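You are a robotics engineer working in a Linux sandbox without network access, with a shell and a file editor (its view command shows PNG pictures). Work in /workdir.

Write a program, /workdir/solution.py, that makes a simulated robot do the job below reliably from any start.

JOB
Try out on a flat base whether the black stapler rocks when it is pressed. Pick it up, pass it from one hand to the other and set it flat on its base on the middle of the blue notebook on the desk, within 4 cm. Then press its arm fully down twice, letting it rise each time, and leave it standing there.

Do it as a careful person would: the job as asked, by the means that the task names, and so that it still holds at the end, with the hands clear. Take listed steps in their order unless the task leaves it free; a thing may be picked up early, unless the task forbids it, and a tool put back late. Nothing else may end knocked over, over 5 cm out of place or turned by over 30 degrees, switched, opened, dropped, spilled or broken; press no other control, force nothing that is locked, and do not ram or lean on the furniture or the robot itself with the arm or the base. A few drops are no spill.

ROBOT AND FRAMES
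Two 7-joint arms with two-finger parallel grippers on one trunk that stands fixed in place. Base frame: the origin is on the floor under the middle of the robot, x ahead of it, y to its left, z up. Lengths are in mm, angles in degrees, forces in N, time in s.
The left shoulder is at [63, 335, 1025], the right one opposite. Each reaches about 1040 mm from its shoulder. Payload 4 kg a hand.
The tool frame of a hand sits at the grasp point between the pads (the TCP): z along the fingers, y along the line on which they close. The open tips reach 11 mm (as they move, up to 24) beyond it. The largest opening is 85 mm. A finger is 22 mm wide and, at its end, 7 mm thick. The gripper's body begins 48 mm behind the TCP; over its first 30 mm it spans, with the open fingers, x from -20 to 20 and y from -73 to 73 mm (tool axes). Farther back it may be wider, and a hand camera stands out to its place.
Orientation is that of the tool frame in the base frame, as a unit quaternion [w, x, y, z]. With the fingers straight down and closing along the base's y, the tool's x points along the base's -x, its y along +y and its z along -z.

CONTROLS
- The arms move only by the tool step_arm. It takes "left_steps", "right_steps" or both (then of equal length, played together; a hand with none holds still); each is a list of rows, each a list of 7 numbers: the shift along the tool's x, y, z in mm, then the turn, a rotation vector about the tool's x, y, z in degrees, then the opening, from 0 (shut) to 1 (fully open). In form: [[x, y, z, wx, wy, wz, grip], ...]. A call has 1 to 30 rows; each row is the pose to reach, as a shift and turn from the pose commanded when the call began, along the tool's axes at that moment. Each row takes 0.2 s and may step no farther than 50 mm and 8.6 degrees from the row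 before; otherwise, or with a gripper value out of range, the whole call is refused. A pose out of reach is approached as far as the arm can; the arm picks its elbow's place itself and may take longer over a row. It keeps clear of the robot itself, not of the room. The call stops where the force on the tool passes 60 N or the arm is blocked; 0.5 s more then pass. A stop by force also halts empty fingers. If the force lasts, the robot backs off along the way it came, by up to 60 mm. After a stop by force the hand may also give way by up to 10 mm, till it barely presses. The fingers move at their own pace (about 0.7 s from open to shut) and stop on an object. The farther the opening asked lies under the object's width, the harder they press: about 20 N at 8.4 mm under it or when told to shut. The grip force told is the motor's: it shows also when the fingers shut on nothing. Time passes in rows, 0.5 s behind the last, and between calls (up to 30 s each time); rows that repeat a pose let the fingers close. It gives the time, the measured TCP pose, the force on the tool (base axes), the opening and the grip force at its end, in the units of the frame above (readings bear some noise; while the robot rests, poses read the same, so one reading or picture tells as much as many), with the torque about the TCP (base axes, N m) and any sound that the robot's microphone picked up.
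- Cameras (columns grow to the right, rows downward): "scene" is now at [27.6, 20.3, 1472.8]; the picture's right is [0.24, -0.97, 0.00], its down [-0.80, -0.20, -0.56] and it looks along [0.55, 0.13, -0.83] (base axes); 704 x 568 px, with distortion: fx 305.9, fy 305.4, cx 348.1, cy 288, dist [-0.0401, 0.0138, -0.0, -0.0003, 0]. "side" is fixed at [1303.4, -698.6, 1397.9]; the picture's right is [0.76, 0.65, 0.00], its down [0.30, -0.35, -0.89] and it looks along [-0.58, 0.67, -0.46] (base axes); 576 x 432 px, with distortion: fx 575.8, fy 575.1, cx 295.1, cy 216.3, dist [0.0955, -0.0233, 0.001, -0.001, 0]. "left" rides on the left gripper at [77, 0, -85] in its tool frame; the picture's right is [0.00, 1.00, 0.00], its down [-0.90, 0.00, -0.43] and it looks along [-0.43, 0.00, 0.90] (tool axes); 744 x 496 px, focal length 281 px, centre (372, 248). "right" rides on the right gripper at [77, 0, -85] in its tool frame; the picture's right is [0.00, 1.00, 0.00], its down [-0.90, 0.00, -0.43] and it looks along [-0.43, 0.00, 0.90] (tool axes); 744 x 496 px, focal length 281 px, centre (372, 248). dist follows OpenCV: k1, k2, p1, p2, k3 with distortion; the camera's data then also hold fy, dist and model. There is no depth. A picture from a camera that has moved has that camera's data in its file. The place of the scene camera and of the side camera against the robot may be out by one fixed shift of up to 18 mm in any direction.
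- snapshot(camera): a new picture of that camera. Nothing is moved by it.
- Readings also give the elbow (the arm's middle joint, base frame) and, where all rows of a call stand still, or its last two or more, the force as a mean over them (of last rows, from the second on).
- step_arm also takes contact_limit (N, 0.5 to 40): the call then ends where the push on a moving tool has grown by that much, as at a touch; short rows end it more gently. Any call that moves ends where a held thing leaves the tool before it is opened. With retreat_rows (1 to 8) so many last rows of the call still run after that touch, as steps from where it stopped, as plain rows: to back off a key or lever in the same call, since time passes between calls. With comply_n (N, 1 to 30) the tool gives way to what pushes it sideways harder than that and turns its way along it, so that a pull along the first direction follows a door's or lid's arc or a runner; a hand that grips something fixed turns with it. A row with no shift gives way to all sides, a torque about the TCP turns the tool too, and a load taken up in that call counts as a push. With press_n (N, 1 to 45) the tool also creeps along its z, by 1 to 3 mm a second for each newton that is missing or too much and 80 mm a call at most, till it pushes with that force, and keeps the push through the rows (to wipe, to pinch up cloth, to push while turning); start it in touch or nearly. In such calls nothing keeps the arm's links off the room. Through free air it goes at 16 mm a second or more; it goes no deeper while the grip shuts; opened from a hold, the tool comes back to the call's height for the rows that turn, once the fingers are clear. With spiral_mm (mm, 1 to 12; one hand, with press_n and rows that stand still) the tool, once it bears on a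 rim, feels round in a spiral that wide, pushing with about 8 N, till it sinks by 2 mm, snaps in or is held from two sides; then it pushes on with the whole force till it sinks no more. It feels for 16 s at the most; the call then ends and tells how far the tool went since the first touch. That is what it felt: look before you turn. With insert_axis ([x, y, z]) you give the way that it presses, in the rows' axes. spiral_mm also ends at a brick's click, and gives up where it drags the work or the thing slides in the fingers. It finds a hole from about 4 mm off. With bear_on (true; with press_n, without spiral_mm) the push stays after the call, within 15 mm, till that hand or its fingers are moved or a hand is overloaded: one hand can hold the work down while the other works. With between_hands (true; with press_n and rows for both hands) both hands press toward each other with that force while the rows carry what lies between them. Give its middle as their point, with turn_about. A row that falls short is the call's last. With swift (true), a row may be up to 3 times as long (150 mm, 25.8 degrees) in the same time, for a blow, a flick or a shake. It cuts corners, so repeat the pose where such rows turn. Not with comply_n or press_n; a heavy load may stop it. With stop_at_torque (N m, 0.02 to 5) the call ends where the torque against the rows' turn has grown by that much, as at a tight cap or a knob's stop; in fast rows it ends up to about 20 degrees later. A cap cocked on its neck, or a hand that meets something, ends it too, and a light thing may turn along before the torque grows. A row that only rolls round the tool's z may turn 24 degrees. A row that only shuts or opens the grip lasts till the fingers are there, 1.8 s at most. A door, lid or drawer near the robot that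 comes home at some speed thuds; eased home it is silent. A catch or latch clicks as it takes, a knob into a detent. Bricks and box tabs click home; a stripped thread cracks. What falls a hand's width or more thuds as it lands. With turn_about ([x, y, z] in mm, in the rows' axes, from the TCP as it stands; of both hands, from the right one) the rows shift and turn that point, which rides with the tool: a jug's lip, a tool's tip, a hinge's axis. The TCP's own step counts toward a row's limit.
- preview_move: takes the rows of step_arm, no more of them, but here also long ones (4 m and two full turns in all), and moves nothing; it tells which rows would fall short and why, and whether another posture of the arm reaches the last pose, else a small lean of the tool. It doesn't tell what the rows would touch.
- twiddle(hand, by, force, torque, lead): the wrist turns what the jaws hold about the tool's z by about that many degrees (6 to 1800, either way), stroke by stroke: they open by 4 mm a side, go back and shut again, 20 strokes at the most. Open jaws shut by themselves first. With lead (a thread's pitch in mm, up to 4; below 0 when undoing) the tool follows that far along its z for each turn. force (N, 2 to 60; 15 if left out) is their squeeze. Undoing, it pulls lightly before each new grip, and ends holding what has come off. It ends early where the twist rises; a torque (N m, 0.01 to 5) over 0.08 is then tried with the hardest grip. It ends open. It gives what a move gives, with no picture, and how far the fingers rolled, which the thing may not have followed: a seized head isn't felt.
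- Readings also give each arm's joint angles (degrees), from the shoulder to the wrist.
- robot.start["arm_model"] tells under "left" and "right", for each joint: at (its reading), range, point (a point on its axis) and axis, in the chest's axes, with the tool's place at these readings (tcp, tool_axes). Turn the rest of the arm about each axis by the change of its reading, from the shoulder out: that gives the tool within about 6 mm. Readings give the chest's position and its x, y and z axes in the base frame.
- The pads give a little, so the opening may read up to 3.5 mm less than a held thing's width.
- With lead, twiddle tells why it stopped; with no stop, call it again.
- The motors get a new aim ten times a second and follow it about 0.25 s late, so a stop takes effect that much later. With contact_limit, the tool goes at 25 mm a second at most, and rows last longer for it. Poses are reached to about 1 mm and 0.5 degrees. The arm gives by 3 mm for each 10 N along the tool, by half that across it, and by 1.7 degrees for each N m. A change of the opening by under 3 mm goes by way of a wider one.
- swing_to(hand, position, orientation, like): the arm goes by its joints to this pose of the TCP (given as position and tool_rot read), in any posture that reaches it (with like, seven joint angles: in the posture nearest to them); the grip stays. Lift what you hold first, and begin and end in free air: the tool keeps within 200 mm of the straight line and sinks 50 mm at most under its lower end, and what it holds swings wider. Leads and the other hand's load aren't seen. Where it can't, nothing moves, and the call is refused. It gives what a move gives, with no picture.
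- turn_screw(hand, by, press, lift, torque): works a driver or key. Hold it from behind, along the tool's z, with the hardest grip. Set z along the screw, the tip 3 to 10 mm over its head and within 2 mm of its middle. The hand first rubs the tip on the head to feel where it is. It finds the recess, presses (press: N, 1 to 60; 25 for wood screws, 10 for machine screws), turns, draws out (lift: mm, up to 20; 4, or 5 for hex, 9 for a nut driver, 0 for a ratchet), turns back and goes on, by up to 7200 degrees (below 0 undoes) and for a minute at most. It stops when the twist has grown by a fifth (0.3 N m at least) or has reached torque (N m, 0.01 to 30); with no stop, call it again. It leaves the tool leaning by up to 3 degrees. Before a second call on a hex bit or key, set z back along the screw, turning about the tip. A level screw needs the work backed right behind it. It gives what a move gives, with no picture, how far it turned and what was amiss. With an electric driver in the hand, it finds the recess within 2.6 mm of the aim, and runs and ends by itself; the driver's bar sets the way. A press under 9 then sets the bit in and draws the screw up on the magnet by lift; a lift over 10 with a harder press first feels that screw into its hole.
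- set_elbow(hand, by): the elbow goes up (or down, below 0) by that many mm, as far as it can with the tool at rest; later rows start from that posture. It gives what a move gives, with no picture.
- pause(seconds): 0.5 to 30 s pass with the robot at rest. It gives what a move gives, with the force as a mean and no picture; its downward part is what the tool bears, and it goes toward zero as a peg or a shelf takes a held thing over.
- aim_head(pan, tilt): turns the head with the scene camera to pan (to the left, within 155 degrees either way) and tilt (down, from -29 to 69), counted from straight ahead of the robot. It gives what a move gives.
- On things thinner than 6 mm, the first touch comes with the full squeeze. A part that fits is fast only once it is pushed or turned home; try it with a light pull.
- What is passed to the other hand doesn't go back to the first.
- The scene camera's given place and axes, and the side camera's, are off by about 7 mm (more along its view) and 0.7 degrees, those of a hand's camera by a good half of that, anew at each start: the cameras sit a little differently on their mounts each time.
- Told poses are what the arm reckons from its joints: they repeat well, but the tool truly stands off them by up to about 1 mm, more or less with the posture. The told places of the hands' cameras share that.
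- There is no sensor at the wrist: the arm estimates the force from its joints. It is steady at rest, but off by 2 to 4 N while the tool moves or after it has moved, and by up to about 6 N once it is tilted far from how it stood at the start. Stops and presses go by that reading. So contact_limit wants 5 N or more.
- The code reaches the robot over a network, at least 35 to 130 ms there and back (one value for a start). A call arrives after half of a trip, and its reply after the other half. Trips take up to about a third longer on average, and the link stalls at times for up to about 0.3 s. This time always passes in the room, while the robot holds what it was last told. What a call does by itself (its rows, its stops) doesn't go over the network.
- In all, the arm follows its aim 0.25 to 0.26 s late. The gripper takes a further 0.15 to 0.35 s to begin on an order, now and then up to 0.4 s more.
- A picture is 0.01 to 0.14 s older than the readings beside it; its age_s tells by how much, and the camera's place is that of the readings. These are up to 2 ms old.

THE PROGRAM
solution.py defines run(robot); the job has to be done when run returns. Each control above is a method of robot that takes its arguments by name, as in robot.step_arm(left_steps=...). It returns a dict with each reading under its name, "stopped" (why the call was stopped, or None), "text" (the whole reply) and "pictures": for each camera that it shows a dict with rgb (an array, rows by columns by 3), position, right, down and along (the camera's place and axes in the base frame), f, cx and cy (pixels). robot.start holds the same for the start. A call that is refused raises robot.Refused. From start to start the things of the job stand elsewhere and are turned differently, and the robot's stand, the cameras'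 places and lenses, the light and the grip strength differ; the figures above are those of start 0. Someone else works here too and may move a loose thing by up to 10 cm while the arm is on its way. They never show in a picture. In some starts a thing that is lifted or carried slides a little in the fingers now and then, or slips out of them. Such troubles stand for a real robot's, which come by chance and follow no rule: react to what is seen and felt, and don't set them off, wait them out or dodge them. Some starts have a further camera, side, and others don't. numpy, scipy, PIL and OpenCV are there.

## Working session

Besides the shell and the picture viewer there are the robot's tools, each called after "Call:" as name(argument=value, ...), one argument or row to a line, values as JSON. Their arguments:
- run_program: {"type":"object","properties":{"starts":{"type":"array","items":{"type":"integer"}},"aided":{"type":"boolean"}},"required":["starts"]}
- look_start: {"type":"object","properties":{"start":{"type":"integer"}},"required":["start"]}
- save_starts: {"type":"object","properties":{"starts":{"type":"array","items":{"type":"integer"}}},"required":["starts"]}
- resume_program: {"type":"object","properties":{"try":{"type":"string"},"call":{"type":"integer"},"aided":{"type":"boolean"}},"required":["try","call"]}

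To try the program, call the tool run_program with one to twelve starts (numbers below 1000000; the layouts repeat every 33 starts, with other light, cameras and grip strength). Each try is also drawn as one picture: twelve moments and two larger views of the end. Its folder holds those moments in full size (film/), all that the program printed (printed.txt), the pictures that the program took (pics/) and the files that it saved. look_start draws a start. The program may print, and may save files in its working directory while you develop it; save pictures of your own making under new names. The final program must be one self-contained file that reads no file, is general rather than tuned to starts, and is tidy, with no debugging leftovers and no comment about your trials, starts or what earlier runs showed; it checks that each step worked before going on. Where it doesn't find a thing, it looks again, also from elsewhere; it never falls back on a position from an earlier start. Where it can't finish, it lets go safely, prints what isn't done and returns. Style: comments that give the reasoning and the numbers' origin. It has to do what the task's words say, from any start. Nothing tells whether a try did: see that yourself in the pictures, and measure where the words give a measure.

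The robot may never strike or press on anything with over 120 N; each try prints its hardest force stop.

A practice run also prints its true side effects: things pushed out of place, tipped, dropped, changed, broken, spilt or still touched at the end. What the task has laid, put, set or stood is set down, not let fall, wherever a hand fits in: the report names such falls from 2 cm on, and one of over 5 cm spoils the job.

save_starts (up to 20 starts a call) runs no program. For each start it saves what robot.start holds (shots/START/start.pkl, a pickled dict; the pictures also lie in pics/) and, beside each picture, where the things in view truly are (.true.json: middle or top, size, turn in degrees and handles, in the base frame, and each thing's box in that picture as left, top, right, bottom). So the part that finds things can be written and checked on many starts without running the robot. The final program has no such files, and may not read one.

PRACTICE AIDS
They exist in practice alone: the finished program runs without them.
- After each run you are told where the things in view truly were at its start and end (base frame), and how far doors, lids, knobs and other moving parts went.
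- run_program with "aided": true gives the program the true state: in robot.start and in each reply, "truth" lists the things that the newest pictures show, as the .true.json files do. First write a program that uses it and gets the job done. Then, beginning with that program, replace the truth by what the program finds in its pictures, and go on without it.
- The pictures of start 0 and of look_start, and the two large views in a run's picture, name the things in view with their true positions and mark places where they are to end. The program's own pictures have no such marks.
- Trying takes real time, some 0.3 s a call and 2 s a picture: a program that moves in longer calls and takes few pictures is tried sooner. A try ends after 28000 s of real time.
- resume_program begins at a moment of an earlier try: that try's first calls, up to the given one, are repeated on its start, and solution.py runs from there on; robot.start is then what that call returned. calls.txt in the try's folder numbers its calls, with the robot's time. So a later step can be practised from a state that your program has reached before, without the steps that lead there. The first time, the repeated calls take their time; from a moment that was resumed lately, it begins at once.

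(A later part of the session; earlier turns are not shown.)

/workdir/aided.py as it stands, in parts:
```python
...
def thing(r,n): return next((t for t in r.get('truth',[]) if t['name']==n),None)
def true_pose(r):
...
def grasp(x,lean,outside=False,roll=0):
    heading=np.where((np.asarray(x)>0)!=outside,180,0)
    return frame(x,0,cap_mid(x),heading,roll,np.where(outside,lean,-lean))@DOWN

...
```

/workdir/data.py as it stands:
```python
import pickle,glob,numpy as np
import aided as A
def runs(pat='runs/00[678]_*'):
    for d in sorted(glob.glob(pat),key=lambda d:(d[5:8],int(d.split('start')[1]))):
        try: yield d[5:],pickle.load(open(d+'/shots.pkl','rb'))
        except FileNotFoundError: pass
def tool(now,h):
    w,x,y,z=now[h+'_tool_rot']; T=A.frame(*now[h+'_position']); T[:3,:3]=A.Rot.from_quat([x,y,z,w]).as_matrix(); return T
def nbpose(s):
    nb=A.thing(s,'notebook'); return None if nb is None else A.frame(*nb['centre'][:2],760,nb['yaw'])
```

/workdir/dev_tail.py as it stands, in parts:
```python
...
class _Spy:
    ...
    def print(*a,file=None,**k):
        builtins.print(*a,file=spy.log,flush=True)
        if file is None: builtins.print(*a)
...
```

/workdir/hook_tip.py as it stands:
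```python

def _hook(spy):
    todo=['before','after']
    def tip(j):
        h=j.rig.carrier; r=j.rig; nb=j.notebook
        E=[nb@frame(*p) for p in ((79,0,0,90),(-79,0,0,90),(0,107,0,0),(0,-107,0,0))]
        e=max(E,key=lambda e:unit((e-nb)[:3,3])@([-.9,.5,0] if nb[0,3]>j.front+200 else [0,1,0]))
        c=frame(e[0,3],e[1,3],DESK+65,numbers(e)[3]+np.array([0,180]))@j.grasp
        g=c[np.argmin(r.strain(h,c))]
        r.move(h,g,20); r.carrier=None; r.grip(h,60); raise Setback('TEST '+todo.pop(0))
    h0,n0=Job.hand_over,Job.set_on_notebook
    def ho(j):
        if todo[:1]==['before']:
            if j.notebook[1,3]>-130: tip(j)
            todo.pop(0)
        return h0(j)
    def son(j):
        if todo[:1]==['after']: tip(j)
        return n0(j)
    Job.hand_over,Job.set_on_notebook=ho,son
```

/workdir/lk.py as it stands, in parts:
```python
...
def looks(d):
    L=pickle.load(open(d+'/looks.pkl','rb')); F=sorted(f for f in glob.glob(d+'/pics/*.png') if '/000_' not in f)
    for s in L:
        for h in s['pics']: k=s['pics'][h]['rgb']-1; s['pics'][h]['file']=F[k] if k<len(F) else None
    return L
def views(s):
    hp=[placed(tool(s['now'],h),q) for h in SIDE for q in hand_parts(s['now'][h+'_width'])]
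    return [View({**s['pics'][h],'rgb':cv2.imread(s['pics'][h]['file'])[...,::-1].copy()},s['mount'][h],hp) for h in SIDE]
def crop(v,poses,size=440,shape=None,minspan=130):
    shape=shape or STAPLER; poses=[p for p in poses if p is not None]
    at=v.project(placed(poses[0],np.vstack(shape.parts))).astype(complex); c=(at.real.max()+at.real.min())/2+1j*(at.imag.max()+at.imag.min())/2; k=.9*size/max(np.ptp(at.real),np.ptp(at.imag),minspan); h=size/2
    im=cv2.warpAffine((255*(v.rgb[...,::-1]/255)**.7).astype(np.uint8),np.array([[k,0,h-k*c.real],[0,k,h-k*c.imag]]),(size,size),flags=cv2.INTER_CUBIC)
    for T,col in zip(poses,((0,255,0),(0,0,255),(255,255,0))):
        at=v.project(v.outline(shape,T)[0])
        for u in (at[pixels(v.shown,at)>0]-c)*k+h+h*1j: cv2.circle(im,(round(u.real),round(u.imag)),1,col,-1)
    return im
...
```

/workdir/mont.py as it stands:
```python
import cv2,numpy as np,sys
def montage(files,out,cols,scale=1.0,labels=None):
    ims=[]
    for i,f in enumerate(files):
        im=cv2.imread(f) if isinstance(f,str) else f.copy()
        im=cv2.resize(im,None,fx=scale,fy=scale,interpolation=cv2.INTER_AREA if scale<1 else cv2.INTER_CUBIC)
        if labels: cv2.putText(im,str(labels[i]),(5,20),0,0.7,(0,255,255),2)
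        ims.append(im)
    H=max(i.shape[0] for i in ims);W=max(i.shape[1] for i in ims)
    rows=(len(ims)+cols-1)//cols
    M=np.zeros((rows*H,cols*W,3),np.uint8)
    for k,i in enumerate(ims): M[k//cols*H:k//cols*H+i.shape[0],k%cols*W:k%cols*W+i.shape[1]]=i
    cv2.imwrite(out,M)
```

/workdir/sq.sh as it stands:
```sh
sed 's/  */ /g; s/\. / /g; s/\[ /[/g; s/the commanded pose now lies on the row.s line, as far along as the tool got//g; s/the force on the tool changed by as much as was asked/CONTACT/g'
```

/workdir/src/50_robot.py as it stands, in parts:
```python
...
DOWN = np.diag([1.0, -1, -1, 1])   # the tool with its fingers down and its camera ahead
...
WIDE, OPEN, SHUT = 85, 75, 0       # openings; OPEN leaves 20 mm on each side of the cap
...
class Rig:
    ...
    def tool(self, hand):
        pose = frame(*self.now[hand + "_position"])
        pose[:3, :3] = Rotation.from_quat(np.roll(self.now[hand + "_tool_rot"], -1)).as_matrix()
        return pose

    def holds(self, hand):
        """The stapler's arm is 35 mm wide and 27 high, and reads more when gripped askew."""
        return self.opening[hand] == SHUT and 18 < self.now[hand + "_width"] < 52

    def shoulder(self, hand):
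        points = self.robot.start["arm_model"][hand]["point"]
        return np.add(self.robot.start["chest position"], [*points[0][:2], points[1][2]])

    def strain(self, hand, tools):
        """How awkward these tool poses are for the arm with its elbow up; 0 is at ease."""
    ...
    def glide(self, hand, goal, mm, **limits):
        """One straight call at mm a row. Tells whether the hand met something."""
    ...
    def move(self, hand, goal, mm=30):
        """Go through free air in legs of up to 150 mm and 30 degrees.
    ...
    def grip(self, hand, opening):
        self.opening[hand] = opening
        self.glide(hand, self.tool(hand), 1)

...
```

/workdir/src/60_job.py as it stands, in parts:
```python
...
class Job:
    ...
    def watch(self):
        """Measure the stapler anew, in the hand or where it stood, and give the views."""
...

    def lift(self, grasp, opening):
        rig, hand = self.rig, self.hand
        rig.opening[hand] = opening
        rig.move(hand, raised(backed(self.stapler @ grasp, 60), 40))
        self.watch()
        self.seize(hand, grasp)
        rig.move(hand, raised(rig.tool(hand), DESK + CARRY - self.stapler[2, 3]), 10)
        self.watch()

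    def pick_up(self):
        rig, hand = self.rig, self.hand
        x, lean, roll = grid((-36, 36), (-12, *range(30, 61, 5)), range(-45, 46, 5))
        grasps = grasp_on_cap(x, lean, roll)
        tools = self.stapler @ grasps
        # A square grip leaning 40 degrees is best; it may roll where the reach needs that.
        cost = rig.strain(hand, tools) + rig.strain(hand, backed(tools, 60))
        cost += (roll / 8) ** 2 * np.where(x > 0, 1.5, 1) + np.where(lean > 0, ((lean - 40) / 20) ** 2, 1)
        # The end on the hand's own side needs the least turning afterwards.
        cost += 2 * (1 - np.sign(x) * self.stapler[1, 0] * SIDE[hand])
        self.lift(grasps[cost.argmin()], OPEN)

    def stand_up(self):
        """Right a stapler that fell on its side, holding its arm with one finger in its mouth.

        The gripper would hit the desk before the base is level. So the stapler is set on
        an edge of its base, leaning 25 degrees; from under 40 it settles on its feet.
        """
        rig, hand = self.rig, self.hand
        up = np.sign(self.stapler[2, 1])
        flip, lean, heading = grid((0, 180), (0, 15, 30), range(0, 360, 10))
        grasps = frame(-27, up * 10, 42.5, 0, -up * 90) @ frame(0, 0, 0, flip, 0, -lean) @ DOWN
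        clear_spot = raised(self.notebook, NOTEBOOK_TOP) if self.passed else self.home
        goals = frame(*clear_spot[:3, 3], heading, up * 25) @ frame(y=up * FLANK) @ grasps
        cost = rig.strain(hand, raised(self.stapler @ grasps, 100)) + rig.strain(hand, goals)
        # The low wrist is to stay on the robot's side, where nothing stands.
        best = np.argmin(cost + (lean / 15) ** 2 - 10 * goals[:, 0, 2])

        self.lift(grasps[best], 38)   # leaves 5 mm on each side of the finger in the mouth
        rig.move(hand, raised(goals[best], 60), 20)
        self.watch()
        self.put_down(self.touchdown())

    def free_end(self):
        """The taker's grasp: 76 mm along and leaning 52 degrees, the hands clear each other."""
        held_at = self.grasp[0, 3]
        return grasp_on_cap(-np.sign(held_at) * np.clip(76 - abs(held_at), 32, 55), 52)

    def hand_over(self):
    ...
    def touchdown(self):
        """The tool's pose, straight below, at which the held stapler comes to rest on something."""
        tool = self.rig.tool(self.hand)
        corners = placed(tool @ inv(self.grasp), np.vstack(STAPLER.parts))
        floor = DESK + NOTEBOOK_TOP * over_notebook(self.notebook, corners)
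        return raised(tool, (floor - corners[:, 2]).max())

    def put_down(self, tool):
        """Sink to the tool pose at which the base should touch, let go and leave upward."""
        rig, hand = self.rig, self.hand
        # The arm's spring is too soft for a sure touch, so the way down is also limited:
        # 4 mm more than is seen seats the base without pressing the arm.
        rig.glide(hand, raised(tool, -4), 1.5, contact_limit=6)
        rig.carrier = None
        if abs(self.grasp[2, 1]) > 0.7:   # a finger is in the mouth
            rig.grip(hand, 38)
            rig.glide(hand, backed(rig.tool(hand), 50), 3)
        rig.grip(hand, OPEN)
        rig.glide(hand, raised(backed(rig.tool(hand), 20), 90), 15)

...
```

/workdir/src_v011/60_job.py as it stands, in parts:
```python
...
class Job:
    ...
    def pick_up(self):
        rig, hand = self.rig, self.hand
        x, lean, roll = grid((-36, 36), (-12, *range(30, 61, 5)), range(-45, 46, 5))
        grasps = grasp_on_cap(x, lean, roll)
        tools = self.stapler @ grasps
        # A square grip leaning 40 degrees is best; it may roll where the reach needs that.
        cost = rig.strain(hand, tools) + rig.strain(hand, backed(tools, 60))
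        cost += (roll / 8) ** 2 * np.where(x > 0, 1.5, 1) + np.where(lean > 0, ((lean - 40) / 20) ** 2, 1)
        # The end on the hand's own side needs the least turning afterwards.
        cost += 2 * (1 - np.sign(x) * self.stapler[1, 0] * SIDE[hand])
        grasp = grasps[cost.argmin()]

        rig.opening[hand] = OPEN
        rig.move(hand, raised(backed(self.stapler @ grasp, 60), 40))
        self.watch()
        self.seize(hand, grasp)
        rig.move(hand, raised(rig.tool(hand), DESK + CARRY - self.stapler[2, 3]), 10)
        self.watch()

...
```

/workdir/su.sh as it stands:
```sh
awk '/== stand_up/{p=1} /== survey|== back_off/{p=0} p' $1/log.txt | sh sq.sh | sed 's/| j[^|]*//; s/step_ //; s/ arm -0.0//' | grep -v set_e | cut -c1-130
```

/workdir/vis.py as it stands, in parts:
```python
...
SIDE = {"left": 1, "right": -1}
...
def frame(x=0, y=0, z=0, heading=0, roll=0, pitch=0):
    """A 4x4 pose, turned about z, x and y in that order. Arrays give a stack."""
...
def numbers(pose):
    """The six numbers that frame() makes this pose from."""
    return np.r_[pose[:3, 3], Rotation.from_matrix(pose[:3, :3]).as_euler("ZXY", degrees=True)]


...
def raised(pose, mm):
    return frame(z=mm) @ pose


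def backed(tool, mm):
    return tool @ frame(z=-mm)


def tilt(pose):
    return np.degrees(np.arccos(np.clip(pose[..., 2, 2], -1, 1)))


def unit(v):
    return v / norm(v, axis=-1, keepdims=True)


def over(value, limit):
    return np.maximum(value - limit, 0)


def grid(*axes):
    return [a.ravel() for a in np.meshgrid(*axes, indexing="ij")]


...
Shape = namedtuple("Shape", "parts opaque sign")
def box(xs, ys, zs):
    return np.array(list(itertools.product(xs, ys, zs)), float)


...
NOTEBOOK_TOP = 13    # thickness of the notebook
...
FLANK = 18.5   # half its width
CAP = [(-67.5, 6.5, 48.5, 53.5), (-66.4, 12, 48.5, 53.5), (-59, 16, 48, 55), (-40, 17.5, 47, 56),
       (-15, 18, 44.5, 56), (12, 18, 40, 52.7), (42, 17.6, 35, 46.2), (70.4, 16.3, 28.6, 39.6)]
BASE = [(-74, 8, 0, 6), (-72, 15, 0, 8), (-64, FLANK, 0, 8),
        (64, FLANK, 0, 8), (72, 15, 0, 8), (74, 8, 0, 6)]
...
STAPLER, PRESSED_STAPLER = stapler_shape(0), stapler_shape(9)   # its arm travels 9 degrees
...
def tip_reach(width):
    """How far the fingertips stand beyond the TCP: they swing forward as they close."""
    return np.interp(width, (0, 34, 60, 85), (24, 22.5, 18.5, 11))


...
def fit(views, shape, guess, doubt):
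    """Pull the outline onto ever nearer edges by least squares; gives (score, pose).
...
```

Call:
run_program(
  starts=[106,100,107],
  aided=true,
)

```text
start 106: the program ran to its end; ended at 241 s after 147 calls; force stops 0; side effects: none; picture: runs/015_start106/film.png
truly, at the start (base frame, mm): stapler middle [772.0, 114.0, 776.0], turned 144.0 degrees; notebook middle [674.0, -184.0, 766.0], turned 20.0 degrees; stapler arm middle [771.0, 115.0, 801.0], turned to -0.0 degrees (shut 0.0, open 9.0)
truly, at the end (base frame, mm): stapler middle [678.0, -185.0, 789.0], turned 55.0 degrees; notebook middle [674.0, -184.0, 766.0], turned 20.0 degrees; stapler arm middle [678.0, -183.0, 814.0], turned to -0.0 degrees (shut 0.0, open 9.0)
truly, parts that move: stapler arm turns from 0 (shut) to 9 (open) degrees: -0 at the start, -0 to 9 on the way, -0 at the end; front wheel turns from 0 (shut) to 360 (open) degrees: 0 at the start, 0 to 0 on the way, 0 at the end; rear wheel turns from 0 (shut) to 360 (open) degrees: 0 at the start, 0 to 0 on the way, 0 at the end
Setback: TEST after.
Done: the stapler stands 1 mm from the notebook's middle, and wasn't seen to rock when pressed.
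elbow 689 low scores [0.35, 0.36, 0.38]

start 100: the program ran to its end; ended at 546 s after 348 calls; force stops 0; side effects: none; picture: runs/015_start100/film.png
truly, at the start (base frame, mm): stapler middle [638.0, 358.0, 776.0], turned -41.0 degrees; notebook middle [694.0, -18.0, 766.0], turned 158.0 degrees; stapler arm middle [639.0, 357.0, 801.0], turned to -0.0 degrees (shut 0.0, open 9.0)
truly, at the end (base frame, mm): stapler middle [621.0, 319.0, 779.0], turned 93.0 degrees; notebook middle [694.0, -18.0, 766.0], turned 158.0 degrees; stapler arm middle [646.0, 322.0, 778.0], turned to -0.0 degrees (shut 0.0, open 9.0); coin middle [850.0, 250.0, 761.0], turned -90.0 degrees; eraser middle [835.0, 160.0, 766.0], turned -60.0 degrees; toy car middle [850.0, 390.0, 773.0], turned -70.0 degrees; front wheel middle [857.0, 370.0, 766.0], turned to 0.0 degrees (shut 0.0, open 360.0); rear wheel middle [843.0, 410.0, 766.0], turned to 0.0 degrees (shut 0.0, open 360.0); coin middle [930.0, 250.0, 761.0], turned -90.0 degrees; coin middle [940.0, 195.0, 761.0], turned -90.0 degrees; pencil middle [910.0, 90.0, 764.0], turned -8.0 degrees; letter block middle [960.0, 350.0, 777.0], turned -102.0 degrees
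truly, parts that move: stapler arm turns from 0 (shut) to 9 (open) degrees: -0 at the start, -0 to 2.2 on the way, -0 at the end; rear wheel turns from 0 (shut) to 360 (open) degrees: 0 at the start, 0 to 0 on the way, 0 at the end; front wheel turns from 0 (shut) to 360 (open) degrees: 0 at the start, 0 to 0 on the way, 0 at the end
Setback: TEST before.
Setback: the fingers met something on their way round the stapler.
Setback: the stapler still lies on its side.
Setback: the stapler still lies on its side.
Setback: the stapler still lies on its side.
Setback: the left arm fell short of its goal.
Setback: the left arm fell short of its goal.
Setback: the left arm fell short of its goal.
Setback: the left arm fell short of its goal.
Setback: the left arm fell short of its goal.
Not done: passing the stapler to the other hand, setting it on the middle of the notebook, pressing it twice.
elbow 622 low scores [0.39, 0.39, 0.39]

start 107: the program ran to its end; ended at 439 s after 269 calls; force stops 0; side effects: none; picture: runs/015_start107/film.png
truly, at the start (base frame, mm): stapler middle [545.0, 176.0, 776.0], turned 7.0 degrees; notebook middle [828.0, -157.0, 766.0], turned -93.0 degrees; stapler arm middle [546.0, 176.0, 801.0], turned to -0.0 degrees (shut 0.0, open 9.0); toy car middle [700.0, 290.0, 773.0], turned -70.0 degrees; rear wheel middle [693.0, 310.0, 766.0], turned to 0.0 degrees (shut 0.0, open 360.0); front wheel middle [707.0, 270.0, 766.0], turned to 0.0 degrees (shut 0.0, open 360.0); coin middle [700.0, 150.0, 761.0], turned -90.0 degrees; tumbler middle [730.0, -370.0, 806.0], turned -90.0 degrees; eraser middle [685.0, 60.0, 766.0], turned -60.0 degrees; pencil middle [760.0, -10.0, 764.0], turned -8.0 degrees; coin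 middle [780.0, 150.0, 761.0], turned -90.0 degrees; letter block middle [810.0, 250.0, 777.0], turned -102.0 degrees; coin middle [790.0, 95.0, 761.0], turned -90.0 degrees; lid middle [830.0, -470.0, 970.0], turned -90.0 degrees; baseball cap middle [791.0, 436.0, 811.0], turned -65.0 degrees
truly, at the end (base frame, mm): stapler middle [791.0, -138.0, 792.0], turned -75.0 degrees; notebook middle [829.0, -157.0, 766.0], turned -92.0 degrees; stapler arm middle [816.0, -133.0, 791.0], turned to -0.0 degrees (shut 0.0, open 9.0); toy car middle [700.0, 290.0, 773.0], turned -70.0 degrees; rear wheel middle [693.0, 310.0, 766.0], turned to 0.0 degrees (shut 0.0, open 360.0); front wheel middle [707.0, 270.0, 766.0], turned to 0.0 degrees (shut 0.0, open 360.0); tumbler middle [730.0, -370.0, 806.0], turned -90.0 degrees; coin middle [700.0, 150.0, 761.0], turned -90.0 degrees; lid middle [830.0, -470.0, 970.0], turned -90.0 degrees; eraser middle [685.0, 60.0, 766.0], turned -60.0 degrees
truly, parts that move: stapler arm turns from 0 (shut) to 9 (open) degrees: -0 at the start, -0 to 0.9 on the way, -0 at the end; rear wheel turns from 0 (shut) to 360 (open) degrees: 0 at the start, 0 to 0 on the way, 0 at the end; front wheel turns from 0 (shut) to 360 (open) degrees: 0 at the start, 0 to 0 on the way, 0 at the end; right hutch drawer slides from 0 (shut) to 150 (open) mm: 0 at the start, 0 to 0 on the way, 0 at the end; radio volume knob turns from 0 (shut) to 270 (open) degrees: 0 at the start, 0 to 0 on the way, 0 at the end; radio tuning knob turns from 0 (shut) to 270 (open) degrees: 0 at the start, 0 to 0 on the way, 0 at the end
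Setback: the stapler is no longer where it was.
Setback: the stapler slipped out of the fingers.
Setback: the stapler slipped out of the fingers.
Setback: TEST after.
Setback: the fingers met something on their way round the stapler.
Setback: the fingers met something on their way round the stapler.
Setback: the fingers met something on their way round the stapler.
Setback: the fingers met something on their way round the stapler.
Setback: the right arm fell short of its goal.
Setback: the stapler still lies on its side.
Not done: setting it on the middle of the notebook, pressing it twice.
elbow 432 low scores [0.13, 0.35, 0.37]
```

```bash
cd /workdir && sh su.sh runs/015_start106 | cut -c1-110; echo; sh su.sh runs/015_start100 | head -40 | grep -v "^ follow\|^[0-9]* . [0-9]* -\?[0-9]* 1[0-9][0-9][0-9]" | cut -c1-110; grep -B2 "fingers met" runs/015_start107/log.txt | sh sq.sh | sed 's/| j[^|]*| e[^|]*//' | cut -c1-130 | head -7
```

```text
== stand_up
110 r 504 -178 1030 14 0 -25 | F 3 -2 2 w 37.6 | e 158 -405 1427 | S 606 -30 779 20.0 91
112 r 536 -98 959 18 0 -13 | F -1 0 2 w 37.6 | e 305 -368 1365 | S 606 -30 779 20.0 91
114 r 569 -16 888 20 1 0 | F 1 0 1 w 38.0 | e 401 -276 1266 | S 606 -30 779 20.0 91
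 follow 0.35 [610.6, -42.8, 779.4, -39.4, -88.6, -60.0] d [2.0, -1.2, 2.5, -0.4, -0.1, -0.5]
116 r 570 -14 850 20 1 -1 | F 0 0 1 w 37.6 | e 409 -277 1254 | S 606 -30 779 20.0 91
 follow 0.36 [610.0, -42.3, 780.7, -64.1, -88.8, -84.7] d [-0.3, -1.3, 0.7, -0.0, -0.6, 0.1]
119 r 570 -12 790 21 0 -1 | F 1 0 2 w 37.6 | e 426 -269 1224 | S 606 -30 779 20.0 91
 follow 0.38 [609.0, -41.9, 778.8, -118.5, -88.0, -138.5] d [-0.8, 1.9, 0.8, -0.1, -1.6, 0.6]
121 r 570 -13 791 21 0 -1 | F 0 -1 2 w 32.8 | e 425 -268 1225 | S 606 -29 779 19.0 91
124 r 569 -11 835 21 0 -1 | F 1 -2 0 w 31.6 | e 412 -271 1247 | S 608 -25 820 24.0 89
 follow 0.43 [612.3, -38.0, 818.7, 78.2, -87.4, 52.8] d [3.9, 4.9, 0.8, 3.7, 2.7, -5.4]
126 r 594 -67 852 4 22 -1 | F 1 -1 0 w 31.6 | e 410 -415 1242 | S 626 -83 827 8.0 67
128 r 623 -122 868 -13 43 -1 | F -1 -1 1 w 31.6 | e 375 -551 1195 | S 651 -136 837 -5.0 46
131 r 648 -178 884 -30 65 0 | F 1 -2 2 w 31.6 | e 317 -652 1113 | S 677 -189 852 -21.0 24
 follow 0.47 [673.2, -193.2, 839.2, -20.3, -23.6, 0.2] d [-0.1, 1.2, 0.3, 5.3, 0.1, 0.6]
140 r 648 -177 827 -30 65 0 | F 0 -2 4 w 31.6 | e 324 -656 1055 stopped in row 29 (right hand): CONTACT;  | S 
141 r 647 -177 826 -30 65 0 | F 2 -4 4 w 38.0 | e 324 -657 1055 | S 676 -190 793 -22.0 16
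145 r 625 -217 848 -30 65 0 | F 2 -2 3 w 38.0 | e 282 -686 1060 | S 666 -202 791 -16.0 2
146 r 625 -216 848 -30 65 0 | F 2 -1 4 w 74.8 | e 282 -686 1060 | S 666 -198 789 -18.0 0
148 r 616 -233 946 -30 65 0 | F 1 -2 6 w 74.8 | e 251 -689 1132 | S 666 -198 789 -18.0 0

== stand_up
93 l 665 180 957 -18 0 -23 | F -1 0 -1 w 38.4 | e 265 202 1370 | S 739 115 779 159.0 91
94 l 761 142 885 -21 0 -15 | F 1 1 -2 w 38.4 | e 381 181 1252 | S 739 115 779 159.0 91
96 l 754 124 843 -21 14 -16 | F 0 0 -1 w 38.4 | e 353 111 1233 | S 739 115 779 159.0 91
100 l 764 129 814 -21 2 -16 | F -1 1 0 w 38.4 | e 388 161 1227 stopped in row 9 (left hand): CONTACT;  | S 738
Setback: the fingers met something on their way round the stapler.
== stand_up
124 l 664 173 956 -22 0 -23 | F 1 0 0 w 38.4 | e 266 195 1366 | S 736 106 779 152.0 91
125 l 760 130 884 -28 -1 -15 | F 1 2 -1 w 38.4 | e 383 179 1249 | S 736 106 779 152.0 91
127 l 759 127 846 -29 0 -16 | F 0 -1 -2 w 38.4 | e 386 173 1239 | S 736 106 779 152.0 91
131 l 772 120 792 -29 -7 -20 | F 0 2 1 w 38.4 | e 412 197 1214 | S 736 106 779 152.0 91
133 l 773 120 793 -29 -7 -20 | F -1 2 0 w 31.9 | e 412 197 1214 | S 735 108 780 149.0 93
134 l 774 121 835 -29 -7 -20 | F 0 1 -4 w 31.9 | e 403 202 1232 | S 736 109 822 149.0 94
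137 l 735 194 846 -29 17 -18 | F 0 2 -3 w 31.9 | e 334 134 1277 | S 701 189 822 148.0 72
138 l 698 268 859 -30 41 -17 | F 1 0 -3 w 31.9 | e 276 48 1250 | S 669 273 829 147.0 48
140 l 659 341 870 -30 65 -15 | F 1 -3 -5 w 31.9 | e 234 -41 1121 | S 635 357 840 149.0 24
147 l 660 340 815 -30 65 -15 | F 2 -2 -1 w 31.9 | e 243 -46 1071 | S 636 357 784 149.0 24
148 l 660 340 813 -29 65 -15 | F 2 -3 -1 w 38.1 | e 243 -47 1069 | S 635 355 781 150.0 17
152 l 626 309 834 -30 65 -15 | F 2 2 -4 w 38.1 | e 194 -65 1081 | S 614 338 791 125.0 23
154 l 627 309 834 -30 65 -15 | F 2 1 -3 w 75.3 | e 194 -65 1081 | S 609 331 782 124.0 5
156 l 613 296 932 -30 65 -15 | F 2 0 -3 w 74.7 | e 156 -58 1156 | S 626 326 779 107.0 91
== stand_up
189 l 600 294 957 -53 -1 -13 | F -1 0 0 w 38.4 | e 280 443 1366 | S 626 326 779 107.0 91
192 l 664 312 888 -74 -1 -1 | F 0 1 0 w 38.4 | e 384 416 1280 | S 626 326 779 107.0 91
194 l 662 310 848 -73 -1 -1 | F 1 2 1 w 38.4 | e 390 421 1270 | S 626 326 779 107.0 91
200 l 661 308 789 -74 0 -2 | F 0 2 0 w 38.4 | e 405 431 1243 | S 626 326 779 107.0 91
202 l 661 308 789 -74 0 -2 | F 0 1 0 w 32.5 | e 406 431 1243 | S 627 327 779 107.0 91
 follow 0.35 [701.3, -161.4, 777.8, 50.3, -88.6, -36.7] d [0.1, 1.1, 0.6, -0.1, 0.0, -1.3]
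209 step_ r 659 -186 814 -93 0 1 | F 0 1 1 w 38.4 | S 683 -160 779 85.0 91 arm -0.0
Setback: the fingers met something on their way round the stapler.
--
 follow 0.37 [710.2, -161.3, 777.6, 43.1, -88.7, -50.7] d [0.3, 1.2, 0.7, -0.3, 0.2, -1.3]
244 step_ r 670 -191 814 -87 -1 1 | F 0 0 0 w 37.5 | S 691 -162 779 92.0 91 arm -0.0
Setback: the fingers met something on their way round the stapler.
```

```bash
cd /workdir && python - <<'E'
p='src/60_job.py'; s=open(p).read()
a=s.index("    def stand_up(self):"); b=s.index("    def free_end")
s=s[:a]+'''    def stand_up(self):
        """Right a stapler that fell on its side: take it by its stiff end, and roll it over."""
        rig, hand = self.rig, self.hand
        up = np.sign(self.stapler[2, 1])
        flip, lean, heading = grid((0, 180), (0, 15, 30), range(0, 360, 10))
        # The fingertips reach only 15 mm down, so that the one at the base can get out again.
        grasps = (frame(52, up * (FLANK - 15), 23, 0, -up * 90) @ frame(0, 0, 0, flip, 0, -lean)
                  @ frame(z=tip_reach(46)) @ DOWN)
        # The wrist goes only so low: the stapler is set on an edge of its base, 40 degrees aslant.
        clear_spot = raised(self.notebook, NOTEBOOK_TOP) if self.passed else self.home
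        goals = frame(*clear_spot[:3, 3], heading, up * 40) @ frame(y=up * FLANK) @ grasps
        cost = rig.strain(hand, raised(self.stapler @ grasps, 100)) + rig.strain(hand, goals)
        ahead = unit(clear_spot[:3, 3] - rig.shoulder(hand))   # pointing so keeps the elbow in
        best = np.argmin(cost + (lean / 15) ** 2 - 60 * goals[:, :3, 2] @ ahead)

        self.lift(grasps[best])
        rig.move(hand, raised(goals[best], 40), 20)
        self.watch()
        rig.glide(hand, self.touchdown(), 1.5, contact_limit=6)
        rig.carrier = None
        rig.grip(hand, 55)
        # As the loosened fingers go back level, the upper one tips it onto its base.
        rig.glide(hand, frame(*-70 * unit(rig.tool(hand)[:2, 2]), 5) @ rig.tool(hand), 3)
        rig.move(hand, raised(rig.tool(hand), 90))

'''+s[b:]
s=s.replace('''        if abs(self.grasp[2, 1]) > 0.7:   # a finger is in the mouth
            rig.grip(hand, 38)
            rig.glide(hand, backed(rig.tool(hand), 50), 3)
''','')
s=s.replace("def lift(self, grasp, opening):","def lift(self, grasp):").replace("rig.opening[hand] = opening\n","rig.opening[hand] = OPEN\n").replace("self.lift(grasps[cost.argmin()], OPEN)","self.lift(grasps[cost.argmin()])")
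open(p,'w').write(s)
p='src/50_robot.py'; s=open(p).read()
s=s.replace('''"""The stapler's arm is 35 mm wide and 27 high, and reads more when gripped askew."""
        return self.opening[hand] == SHUT and 18 < self.now[hand + "_width"] < 52''','''"""The stapler reads 35 mm across its cap, and about 45 from base to cap at the hinge."""
        return self.opening[hand] == SHUT and 25 < self.now[hand + "_width"] < 55''')
open(p,'w').write(s)
E
./build.sh dev_tail.py hook_tip.py
```

```text
(no output)
```

Call:
run_program(
  starts=[106,100,107],
  aided=true,
)

```text
start 106: the program ran to its end; ended at 417 s after 209 calls; force stops 0; side effects: none; picture: runs/016_start106/film.png
truly, at the start (base frame, mm): stapler middle [772.0, 114.0, 776.0], turned 144.0 degrees; notebook middle [674.0, -184.0, 766.0], turned 20.0 degrees; stapler arm middle [771.0, 115.0, 801.0], turned to -0.0 degrees (shut 0.0, open 9.0)
truly, at the end (base frame, mm): stapler middle [683.0, -167.0, 792.0], turned -32.0 degrees; notebook middle [674.0, -184.0, 766.0], turned 20.0 degrees; stapler arm middle [697.0, -147.0, 791.0], turned to -0.0 degrees (shut 0.0, open 9.0); tumbler middle [930.0, -320.0, 806.0], turned -90.0 degrees; eraser middle [885.0, 110.0, 766.0], turned -60.0 degrees; pencil middle [960.0, 40.0, 764.0], turned -8.0 degrees; lid middle [1030.0, -420.0, 970.0], turned -90.0 degrees; water bottle middle [1030.0, -420.0, 866.0], turned -90.0 degrees
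truly, parts that move: stapler arm turns from 0 (shut) to 9 (open) degrees: -0 at the start, -0 to 3 on the way, -0 at the end; front wheel turns from 0 (shut) to 360 (open) degrees: 0 at the start, 0 to 0 on the way, 0 at the end; rear wheel turns from 0 (shut) to 360 (open) degrees: 0 at the start, 0 to 0 on the way, 0 at the end
Setback: TEST after.
Setback: the stapler still lies on its side.
Setback: the stapler slipped out of the fingers.
Setback: the stapler still lies on its side.
Setback: the right arm fell short of its goal.
Setback: the right arm fell short of its goal.
Setback: the right arm fell short of its goal.
Setback: the right arm fell short of its goal.
Setback: the right arm fell short of its goal.
Setback: the right arm fell short of its goal.
Not done: setting it on the middle of the notebook, pressing it twice.
elbow 565 low scores [0.36, 0.37, 0.38]

start 100: the program ran to its end; ended at 653 s after 346 calls; force stops 0; side effects: none; picture: runs/016_start100/film.png
truly, at the start (base frame, mm): stapler middle [638.0, 358.0, 776.0], turned -41.0 degrees; notebook middle [694.0, -18.0, 766.0], turned 158.0 degrees; stapler arm middle [639.0, 357.0, 801.0], turned to -0.0 degrees (shut 0.0, open 9.0)
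truly, at the end (base frame, mm): stapler middle [652.0, 374.0, 779.0], turned 140.0 degrees; notebook middle [694.0, -18.0, 766.0], turned 158.0 degrees; stapler arm middle [667.0, 394.0, 778.0], turned to -0.0 degrees (shut 0.0, open 9.0)
truly, parts that move: stapler arm turns from 0 (shut) to 9 (open) degrees: -0 at the start, -0 to 4.9 on the way, -0 at the end; rear wheel turns from 0 (shut) to 360 (open) degrees: 0 at the start, 0 to 0 on the way, 0 at the end; front wheel turns from 0 (shut) to 360 (open) degrees: 0 at the start, 0 to 0 on the way, 0 at the end
Setback: TEST before.
Setback: the stapler is no longer where it was.
Setback: the stapler still lies on its side.
Setback: the stapler still lies on its side.
Setback: the stapler still lies on its side.
Setback: the stapler still lies on its side.
Setback: the stapler still lies on its side.
Setback: the stapler still lies on its side.
Setback: the stapler still lies on its side.
Setback: the stapler still lies on its side.
Not done: passing the stapler to the other hand, setting it on the middle of the notebook, pressing it twice.
elbow 487 low scores [0.11, 0.3, 0.31]

start 107: the program ran to its end; ended at 476 s after 191 calls; force stops 0; side effects: stapler was dropped, not set down; stapler was let fall 6 cm into its place; picture: runs/016_start107/film.png
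truly, at the start (base frame, mm): stapler middle [545.0, 176.0, 776.0], turned 7.0 degrees; notebook middle [828.0, -157.0, 766.0], turned -93.0 degrees; stapler arm middle [546.0, 176.0, 801.0], turned to -0.0 degrees (shut 0.0, open 9.0); toy car middle [700.0, 290.0, 773.0], turned -70.0 degrees; rear wheel middle [693.0, 310.0, 766.0], turned to 0.0 degrees (shut 0.0, open 360.0); front wheel middle [707.0, 270.0, 766.0], turned to 0.0 degrees (shut 0.0, open 360.0); coin middle [700.0, 150.0, 761.0], turned -90.0 degrees; tumbler middle [730.0, -370.0, 806.0], turned -90.0 degrees; eraser middle [685.0, 60.0, 766.0], turned -60.0 degrees; pencil middle [760.0, -10.0, 764.0], turned -8.0 degrees; coin middle [780.0, 150.0, 761.0], turned -90.0 degrees; letter block middle [810.0, 250.0, 777.0], turned -102.0 degrees; coin middle [790.0, 95.0, 761.0], turned -90.0 degrees; lid middle [830.0, -470.0, 970.0], turned -90.0 degrees; baseball cap middle [791.0, 436.0, 811.0], turned -65.0 degrees
truly, at the end (base frame, mm): stapler middle [682.0, -162.0, 779.0], turned 87.0 degrees; notebook middle [828.0, -157.0, 766.0], turned -93.0 degrees; stapler arm middle [657.0, -159.0, 778.0], turned to -0.0 degrees (shut 0.0, open 9.0); lid middle [830.0, -470.0, 970.0], turned -90.0 degrees; tumbler middle [730.0, -370.0, 806.0], turned -90.0 degrees; toy car middle [700.0, 290.0, 773.0], turned -70.0 degrees; rear wheel middle [693.0, 310.0, 766.0], turned to 0.0 degrees (shut 0.0, open 360.0); front wheel middle [707.0, 270.0, 766.0], turned to 0.0 degrees (shut 0.0, open 360.0); water bottle middle [830.0, -470.0, 866.0], turned -90.0 degrees
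truly, parts that move: stapler arm turns from 0 (shut) to 9 (open) degrees: -0 at the start, -0 to -0 on the way, -0 at the end; rear wheel turns from 0 (shut) to 360 (open) degrees: 0 at the start, 0 to 0 on the way, 0 at the end; front wheel turns from 0 (shut) to 360 (open) degrees: 0 at the start, 0 to 0 on the way, 0 at the end; right hutch drawer slides from 0 (shut) to 150 (open) mm: 0 at the start, 0 to 0 on the way, 0 at the end; radio volume knob turns from 0 (shut) to 270 (open) degrees: 0 at the start, 0 to 0 on the way, 0 at the end; radio tuning knob turns from 0 (shut) to 270 (open) degrees: 0 at the start, 0 to 0 on the way, 0 at the end
Setback: the stapler is no longer where it was.
Setback: the stapler slipped out of the fingers.
Setback: TEST after.
Setback: the stapler is nowhere to be seen.
Setback: the stapler is nowhere to be seen.
Setback: the stapler is nowhere to be seen.
Setback: the stapler is nowhere to be seen.
Setback: the stapler is nowhere to be seen.
Setback: the stapler is nowhere to be seen.
Setback: the stapler is nowhere to be seen.
Not done: setting it on the middle of the notebook, pressing it twice.
elbow 405 low scores [0.1, 0.28, 0.28]
```

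```bash
cd /workdir && sed -i 's/s\/| j\[^|\]\*\/\//s\/| j[^|]*| e[^|]*\/\//' su.sh; sh su.sh runs/016_start106 | sed -n 8,21p | cut -c1-110; echo; sh su.sh runs/016_start100 | grep -v "follow" | sed -n 12,28p | cut -c1-100; grep -B3 "fell short" runs/016_start106/log.txt | head -8 | cut -c1-130
```

```text
121 r 662 -34 802 19 -3 -1 | F 0 0 2 w 75.2 | S 620 -55 779 19.0 91
 follow 0.36 [624.0, -68.2, 782.4, -155.5, -87.3, -174.6] d [4.7, -5.2, 2.3, 0.9, -0.4, -0.4]
123 r 665 -28 806 19 -2 0 | F -1 0 3 w 75.2 | S 620 -55 779 19.0 91
 follow 0.37 [623.7, -68.2, 783.0, -156.7, -87.1, -175.6] d [-0.3, -0.6, 0.1, 0.0, -0.2, 0.1]
125 r 665 -28 807 19 -2 0 | F 1 0 3 w 48.0 | S 620 -54 779 19.0 92 arm 1.5
127 r 665 -28 848 19 -2 0 | F 0 0 -3 w 47.6 | S 619 -54 821 19.0 92 arm 2.0
 follow 0.43 [624.5, -68.7, 818.5, -126.2, -88.5, -146.0] d [0.5, 6.1, -0.6, -0.5, 1.7, -0.9]
129 r 675 -97 852 -4 15 0 | F 2 0 -1 w 47.2 | S 623 -95 823 -4.0 75 arm 2.6
131 r 686 -167 854 -27 32 -1 | F 1 0 1 w 47.2 | S 643 -137 826 -27.0 58 arm 2.8
134 r 696 -236 858 -50 50 0 | F 0 -1 2 w 47.2 | S 675 -186 833 -50.0 41 arm 2.9
 follow 0.38 [668.0, -191.5, 821.1, -50.4, -39.5, -1.0] d [0.6, -0.9, 0.5, 0.2, -0.3, -0.1]
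145 r 696 -236 822 -50 50 0 | F 2 -1 2 w 47.2 | S 676 -187 798 -50.0 41 arm 3.0
146 r 696 -236 823 -50 50 0 | F 2 -2 4 w 55.5 | S 694 -172 792 -51.0 91
151 r 642 -281 827 -50 50 0 | F 2 -2 4 w 55.5 | S 694 -172 792 -51.0 91

131 l 647 233 792 -39 3 -1 | F 0 1 2 w 74.7 | S 679 191 779 142.0 91
134 l 648 233 794 -39 4 -1 | F 2 -1 3 w 48.4 | S 682 195 779 141.0 91 arm 4.1
136 l 647 233 848 -39 4 -1 | F 0 2 -4 w 48.4 | S 682 195 833 141.0 91 arm 4.4
139 l 618 308 847 -39 27 -1 | F 1 0 -2 w 48.4 | S 657 275 830 141.0 68 arm 4.4
141 l 588 379 845 -40 50 0 | F 2 -1 -3 w 48.4 | S 631 352 828 141.0 45 arm 4.3
148 l 589 380 807 -40 50 0 | F 1 -1 -3 w 48.4 | S 632 352 791 141.0 45 arm 4.4
149 l 589 380 807 -40 50 0 | F 1 -1 -1 w 55.5 | S 650 379 779 143.0 91
154 l 544 326 812 -40 50 0 | F 1 2 -1 w 55.5 | S 650 379 779 143.0 91
156 l 543 326 902 -40 50 0 | F 2 0 -3 w 55.5 | S 650 379 779 143.0 91
== stand_up
190 l 543 342 1002 -24 -1 -19 | F 0 0 -1 w 75.3 | S 650 379 779 143.0 91
192 l 618 423 902 -37 -2 0 | F 0 1 -1 w 75.3 | S 650 379 779 143.0 91
196 l 615 419 863 -37 -2 0 | F 0 1 0 w 75.3 | S 650 379 779 143.0 91
201 l 613 418 804 -37 -2 0 | F 1 2 -1 w 75.3 | S 650 379 779 143.0 91
204 l 614 417 805 -37 -2 0 | F 1 1 2 w 47.1 | S 650 379 779 143.0 92 arm 3.8
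206 l 614 417 846 -37 -2 0 | F 1 2 -3 w 47.1 | S 650 379 820 143.0 92 arm 4.0
210 l 601 399 845 -38 24 0 | F 1 -1 -2 w 46.8 | S 644 370 818 142.0 66 arm 4.4
295 step_ r 552 -233 1038 -2 0 -30 | F 1 -1 3 w 75.2 | j -108 -45 -78 104 118 -64 -141 | e 143 -42 1320  | S 683 -167 792 -32.0 91
296 step_ r 632 -206 975 -17 -1 -22 | F 1 -1 3 w 75.2 | j -123 -59 -87 84 117 -74 -167 | e 246 -18 1238  | S 683 -167 792 -32.0 91
298 step_ r 669 -193 947 -24 0 -19 | F 1 0 1 w 75.2 | j -132 -80 -63 73 92 -99 -176 | e 332 -17 1096  | S 683 -167 792 -32.0 91 ar
Setback: the right arm fell short of its goal.
--
320 step_ r 552 -233 1036 -3 0 -30 | F 1 -1 3 w 75.2 | j -119 -67 -56 104 99 -95 -131 | e 240 16 1183  | S 683 -167 792 -32.0 91 a
321 step_ r 632 -207 975 -17 -1 -22 | F 0 0 3 w 75.2 | j -126 -75 -64 84 96 -95 -161 | e 296 4 1125  | S 683 -167 792 -32.0 91 arm
322 step_ r 669 -194 947 -24 0 -19 | F -1 1 2 w 75.2 | j -132 -78 -66 73 94 -97 -176 | e 328 -16 1108  | S 683 -167 792 -32.0 91 a
```

```bash
cd /workdir && python - <<'E'
from lk import *
ims=[];lab=[]
for r,k in (('106',1),('100',7)):
    L=looks('runs/016_start'+r); s=[s for s in L if s['tag']=='stand_up'][k]
    v=views(s)[r=='106']; T=A.true_pose(s); print(numbers(inv(T)@s['found'][1]),s['found'][0])
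    sh=Shape(STAPLER.opaque,[],1)
    ims.append(crop(v,[s['found'][1],T],800,shape=sh)); lab.append(r)
montage(ims,'viz/m.png',2,1,lab)
E
```

```text
[-5.1  2.1 -0.2 -1.  -1.1  0.3] 0.3757391
[ 6.3 -5.8 -1.2 -1.9  1.9  0.2] 0.37745124
```

View /workdir/viz/m.png

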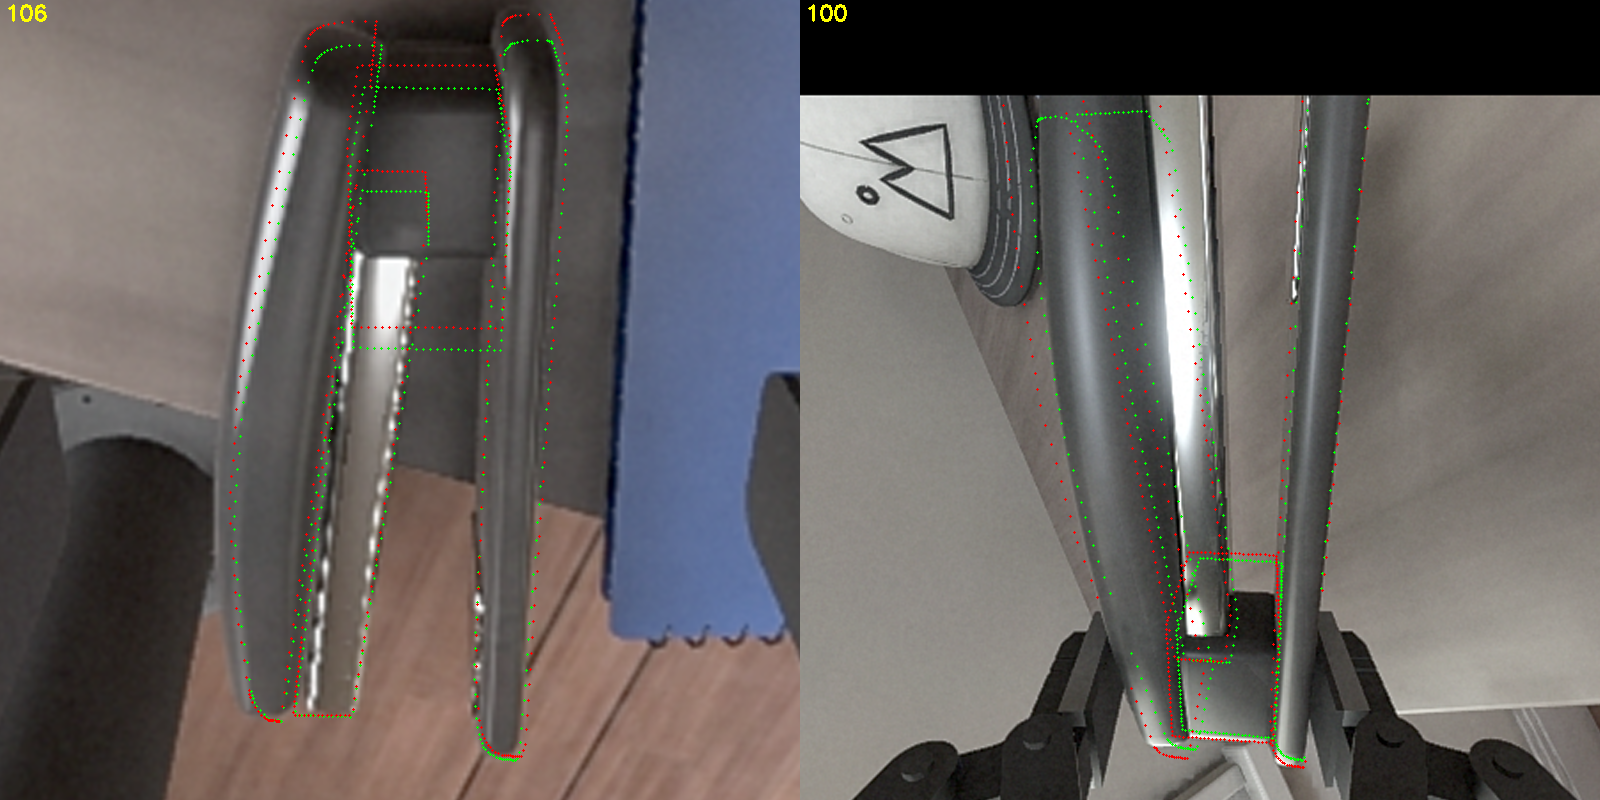

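```bash
cd /workdir && cat > opt.py <<'E'
from lk import *
import vis,time
rng=np.random.default_rng(0); D=[]
for r,n in [(r,9) for r in glob.glob('runs/013_*')]+[(r,5) for r in glob.glob('runs/014_*')]+[(r,6) for r in glob.glob('runs/01[56]_*')]:
    L=[s for s in looks(r) if all(s['pics'][h].get('file') for h in SIDE) and A.true_pose(s) is not None and A.true_pose(s)[2,3]>700 and A.thing(s,'stapler arm')['now']<.5]
    if r[5:8]>'014': L=[s for s in L if tilt(A.true_pose(s))>20]
    for k in rng.choice(len(L),min(n,len(L)),replace=False):
        s=L[k]; V=views(s)
        for v in V: del v.soft_edges
        T=A.true_pose(s); sc,P=fit(V,STAPLER,T,(3,3,2,2,2,2))
        if sc>.25: D.append((V,T))
print(len(D),flush=True)
P0=dict(e=.57,t0=0,t1=0,t2=0,t3=0,l0=0,l1=0,l2=0,w0=0,w1=0,w2=0,x0=0,x1=0,b0=38,b1=64,bw=17.5,L0=0,L1=0,W=0,H=8,c1=0,c2=0,Z=0)
def shape(p):
    def bar(S,e):
        a=np.radians(np.arange(0,181,15)); c,s=(np.sign(v)*abs(v)**e for v in(np.cos(a),np.sin(a)))
        return np.vstack([np.c_[x+0*c,h*c,l+(t-l)*s] for x,h,l,t in S])
    C=np.array(CAP,float); x=C[:,0].copy()
    C[:,3]+=np.interp(x,(-67,-40,12,70),[p['t%d'%i] for i in range(4)]); C[:,2]+=np.interp(x,(-60,0,70),[p['l%d'%i] for i in range(3)]); C[:,1]+=np.interp(x,(-60,0,70),[p['w%d'%i] for i in range(3)]); C[:3,0]+=p['x0']; C[-1,0]+=p['x1']
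    B=np.array(BASE,float); B[:3,0]-=p['L0']; B[3:,0]+=p['L1']; B[2:4,1]+=p['W']; B[:,3]+=p['H']-8; B[[0,5],1]+=p['c1']; B[[1,4],1]+=p['c2']; B[:,2]=p['Z']
    parts=[bar(B,.57),box((p['b0'],p['b1']),(-p['bw'],p['bw']),(8,32)),bar(C,p['e'])]
    return Shape(parts,parts+[STAPLER.opaque[-1]],1),C,B
def ev(p,show=False):
    sh=shape(p)[0]; R=[fit(V,sh,T,(2,2,1,1,1,1)) for V,T in D]; sc=np.array([r[0] for r in R]); E=np.array([numbers(inv(T)@r[1]) for r,(V,T) in zip(R,D)])
    if show: ly=np.array([tilt(T)>20 for V,T in D]); print('score %.3f lying %.3f'%(sc[~ly].mean(),sc[ly].mean()),E.mean(0),E.std(0),flush=True)
    return sc.mean()-.003*(E.mean(0)[:3]**2).sum()
ev({**P0,'b0':30,'b1':62},True); best=ev(P0,True); t=time.time()
for st in (1,.6,.4):
    for k in P0:
        d=st*{'e':.1,'c1':2,'b0':2,'l0':2,'l1':2,'l2':2,'w0':.5,'w1':.5,'w2':.5,'W':.5}.get(k,1)
        for sg in(1,-1):
            n=0
            while n<3:
                q={**P0,k:P0[k]+sg*d}; v=ev(q)
                if v>best+.0005: best,P0=v,q; n+=1
                else: break
            if n: break
    ev(P0,True); print({k:round(v,2) for k,v in P0.items()},round(time.time()-t),flush=True)
print(shape(P0)[1:])
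E
timeout 3000 python opt.py > opt.log 2>&1; cat opt.log
```

```text
104
score 0.557 lying 0.428 [-0.1  0.   0.4 -0.  -0.   0. ] [0.7 1.  0.6 0.4 0.3 0.4]
score 0.558 lying 0.434 [-0.2  0.1  0.4 -0.  -0.   0. ] [0.6 0.8 0.6 0.4 0.3 0.4]
score 0.564 lying 0.443 [-0.1 -0.   0.2 -0.   0.   0. ] [0.6 0.7 0.6 0.4 0.3 0.4]
{'e': 0.47, 't0': 0, 't1': 0, 't2': 1, 't3': 0, 'l0': 0, 'l1': 0, 'l2': 0, 'w0': 0, 'w1': 0, 'w2': 0, 'x0': 0, 'x1': -1, 'b0': 38, 'b1': 64, 'bw': 17.5, 'L0': 0, 'L1': 0, 'W': 0.5, 'H': 8, 'c1': 0, 'c2': 0, 'Z': 0} 91
score 0.570 lying 0.458 [-0.2 -0.   0.4 -0.   0.   0.1] [0.6 0.7 0.7 0.4 0.3 0.4]
{'e': 0.53, 't0': 0, 't1': 0.6, 't2': 1, 't3': 1.2, 'l0': -1.2, 'l1': 0, 'l2': 0, 'w0': 0, 'w1': 0, 'w2': 0, 'x0': 0.6, 'x1': -1.6, 'b0': 38, 'b1': 64, 'bw': 17.5, 'L0': 0, 'L1': 0, 'W': 0.5, 'H': 8, 'c1': 0, 'c2': -0.6, 'Z': 0.6} 188
score 0.572 lying 0.458 [-0.2 -0.   0.4 -0.   0.   0. ] [0.6 0.7 0.6 0.4 0.3 0.4]
{'e': 0.53, 't0': 0.4, 't1': 0.6, 't2': 1, 't3': 1.2, 'l0': -1.2, 'l1': 0, 'l2': 0, 'w0': 0.2, 'w1': 0, 'w2': 0, 'x0': 0.6, 'x1': -1.6, 'b0': 38, 'b1': 64, 'bw': 17.5, 'L0': 0, 'L1': 0, 'W': 0.5, 'H': 8, 'c1': 0, 'c2': -0.6, 'Z': 0.6} 275
(array([[-66.9,   6.7,  47.3,  53.9],
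       [-65.8,  12.2,  47.3,  53.9],
       [-58.4,  16.2,  46.8,  55.5],
       [-40. ,  17.6,  46.2,  56.6],
       [-15. ,  18.1,  44.2,  56.8],
       [ 12. ,  18. ,  40. ,  53.7],
       [ 42. ,  17.6,  35. ,  47.3],
       [ 68.8,  16.3,  28.6,  40.8]]), array([[-74. ,   8. ,   0.6,   6. ],
       [-72. ,  14.4,   0.6,   8. ],
       [-64. ,  19. ,   0.6,   8. ],
       [ 64. ,  19. ,   0.6,   8. ],
       [ 72. ,  14.4,   0.6,   8. ],
       [ 74. ,   8. ,   0.6,   6. ]]))
```

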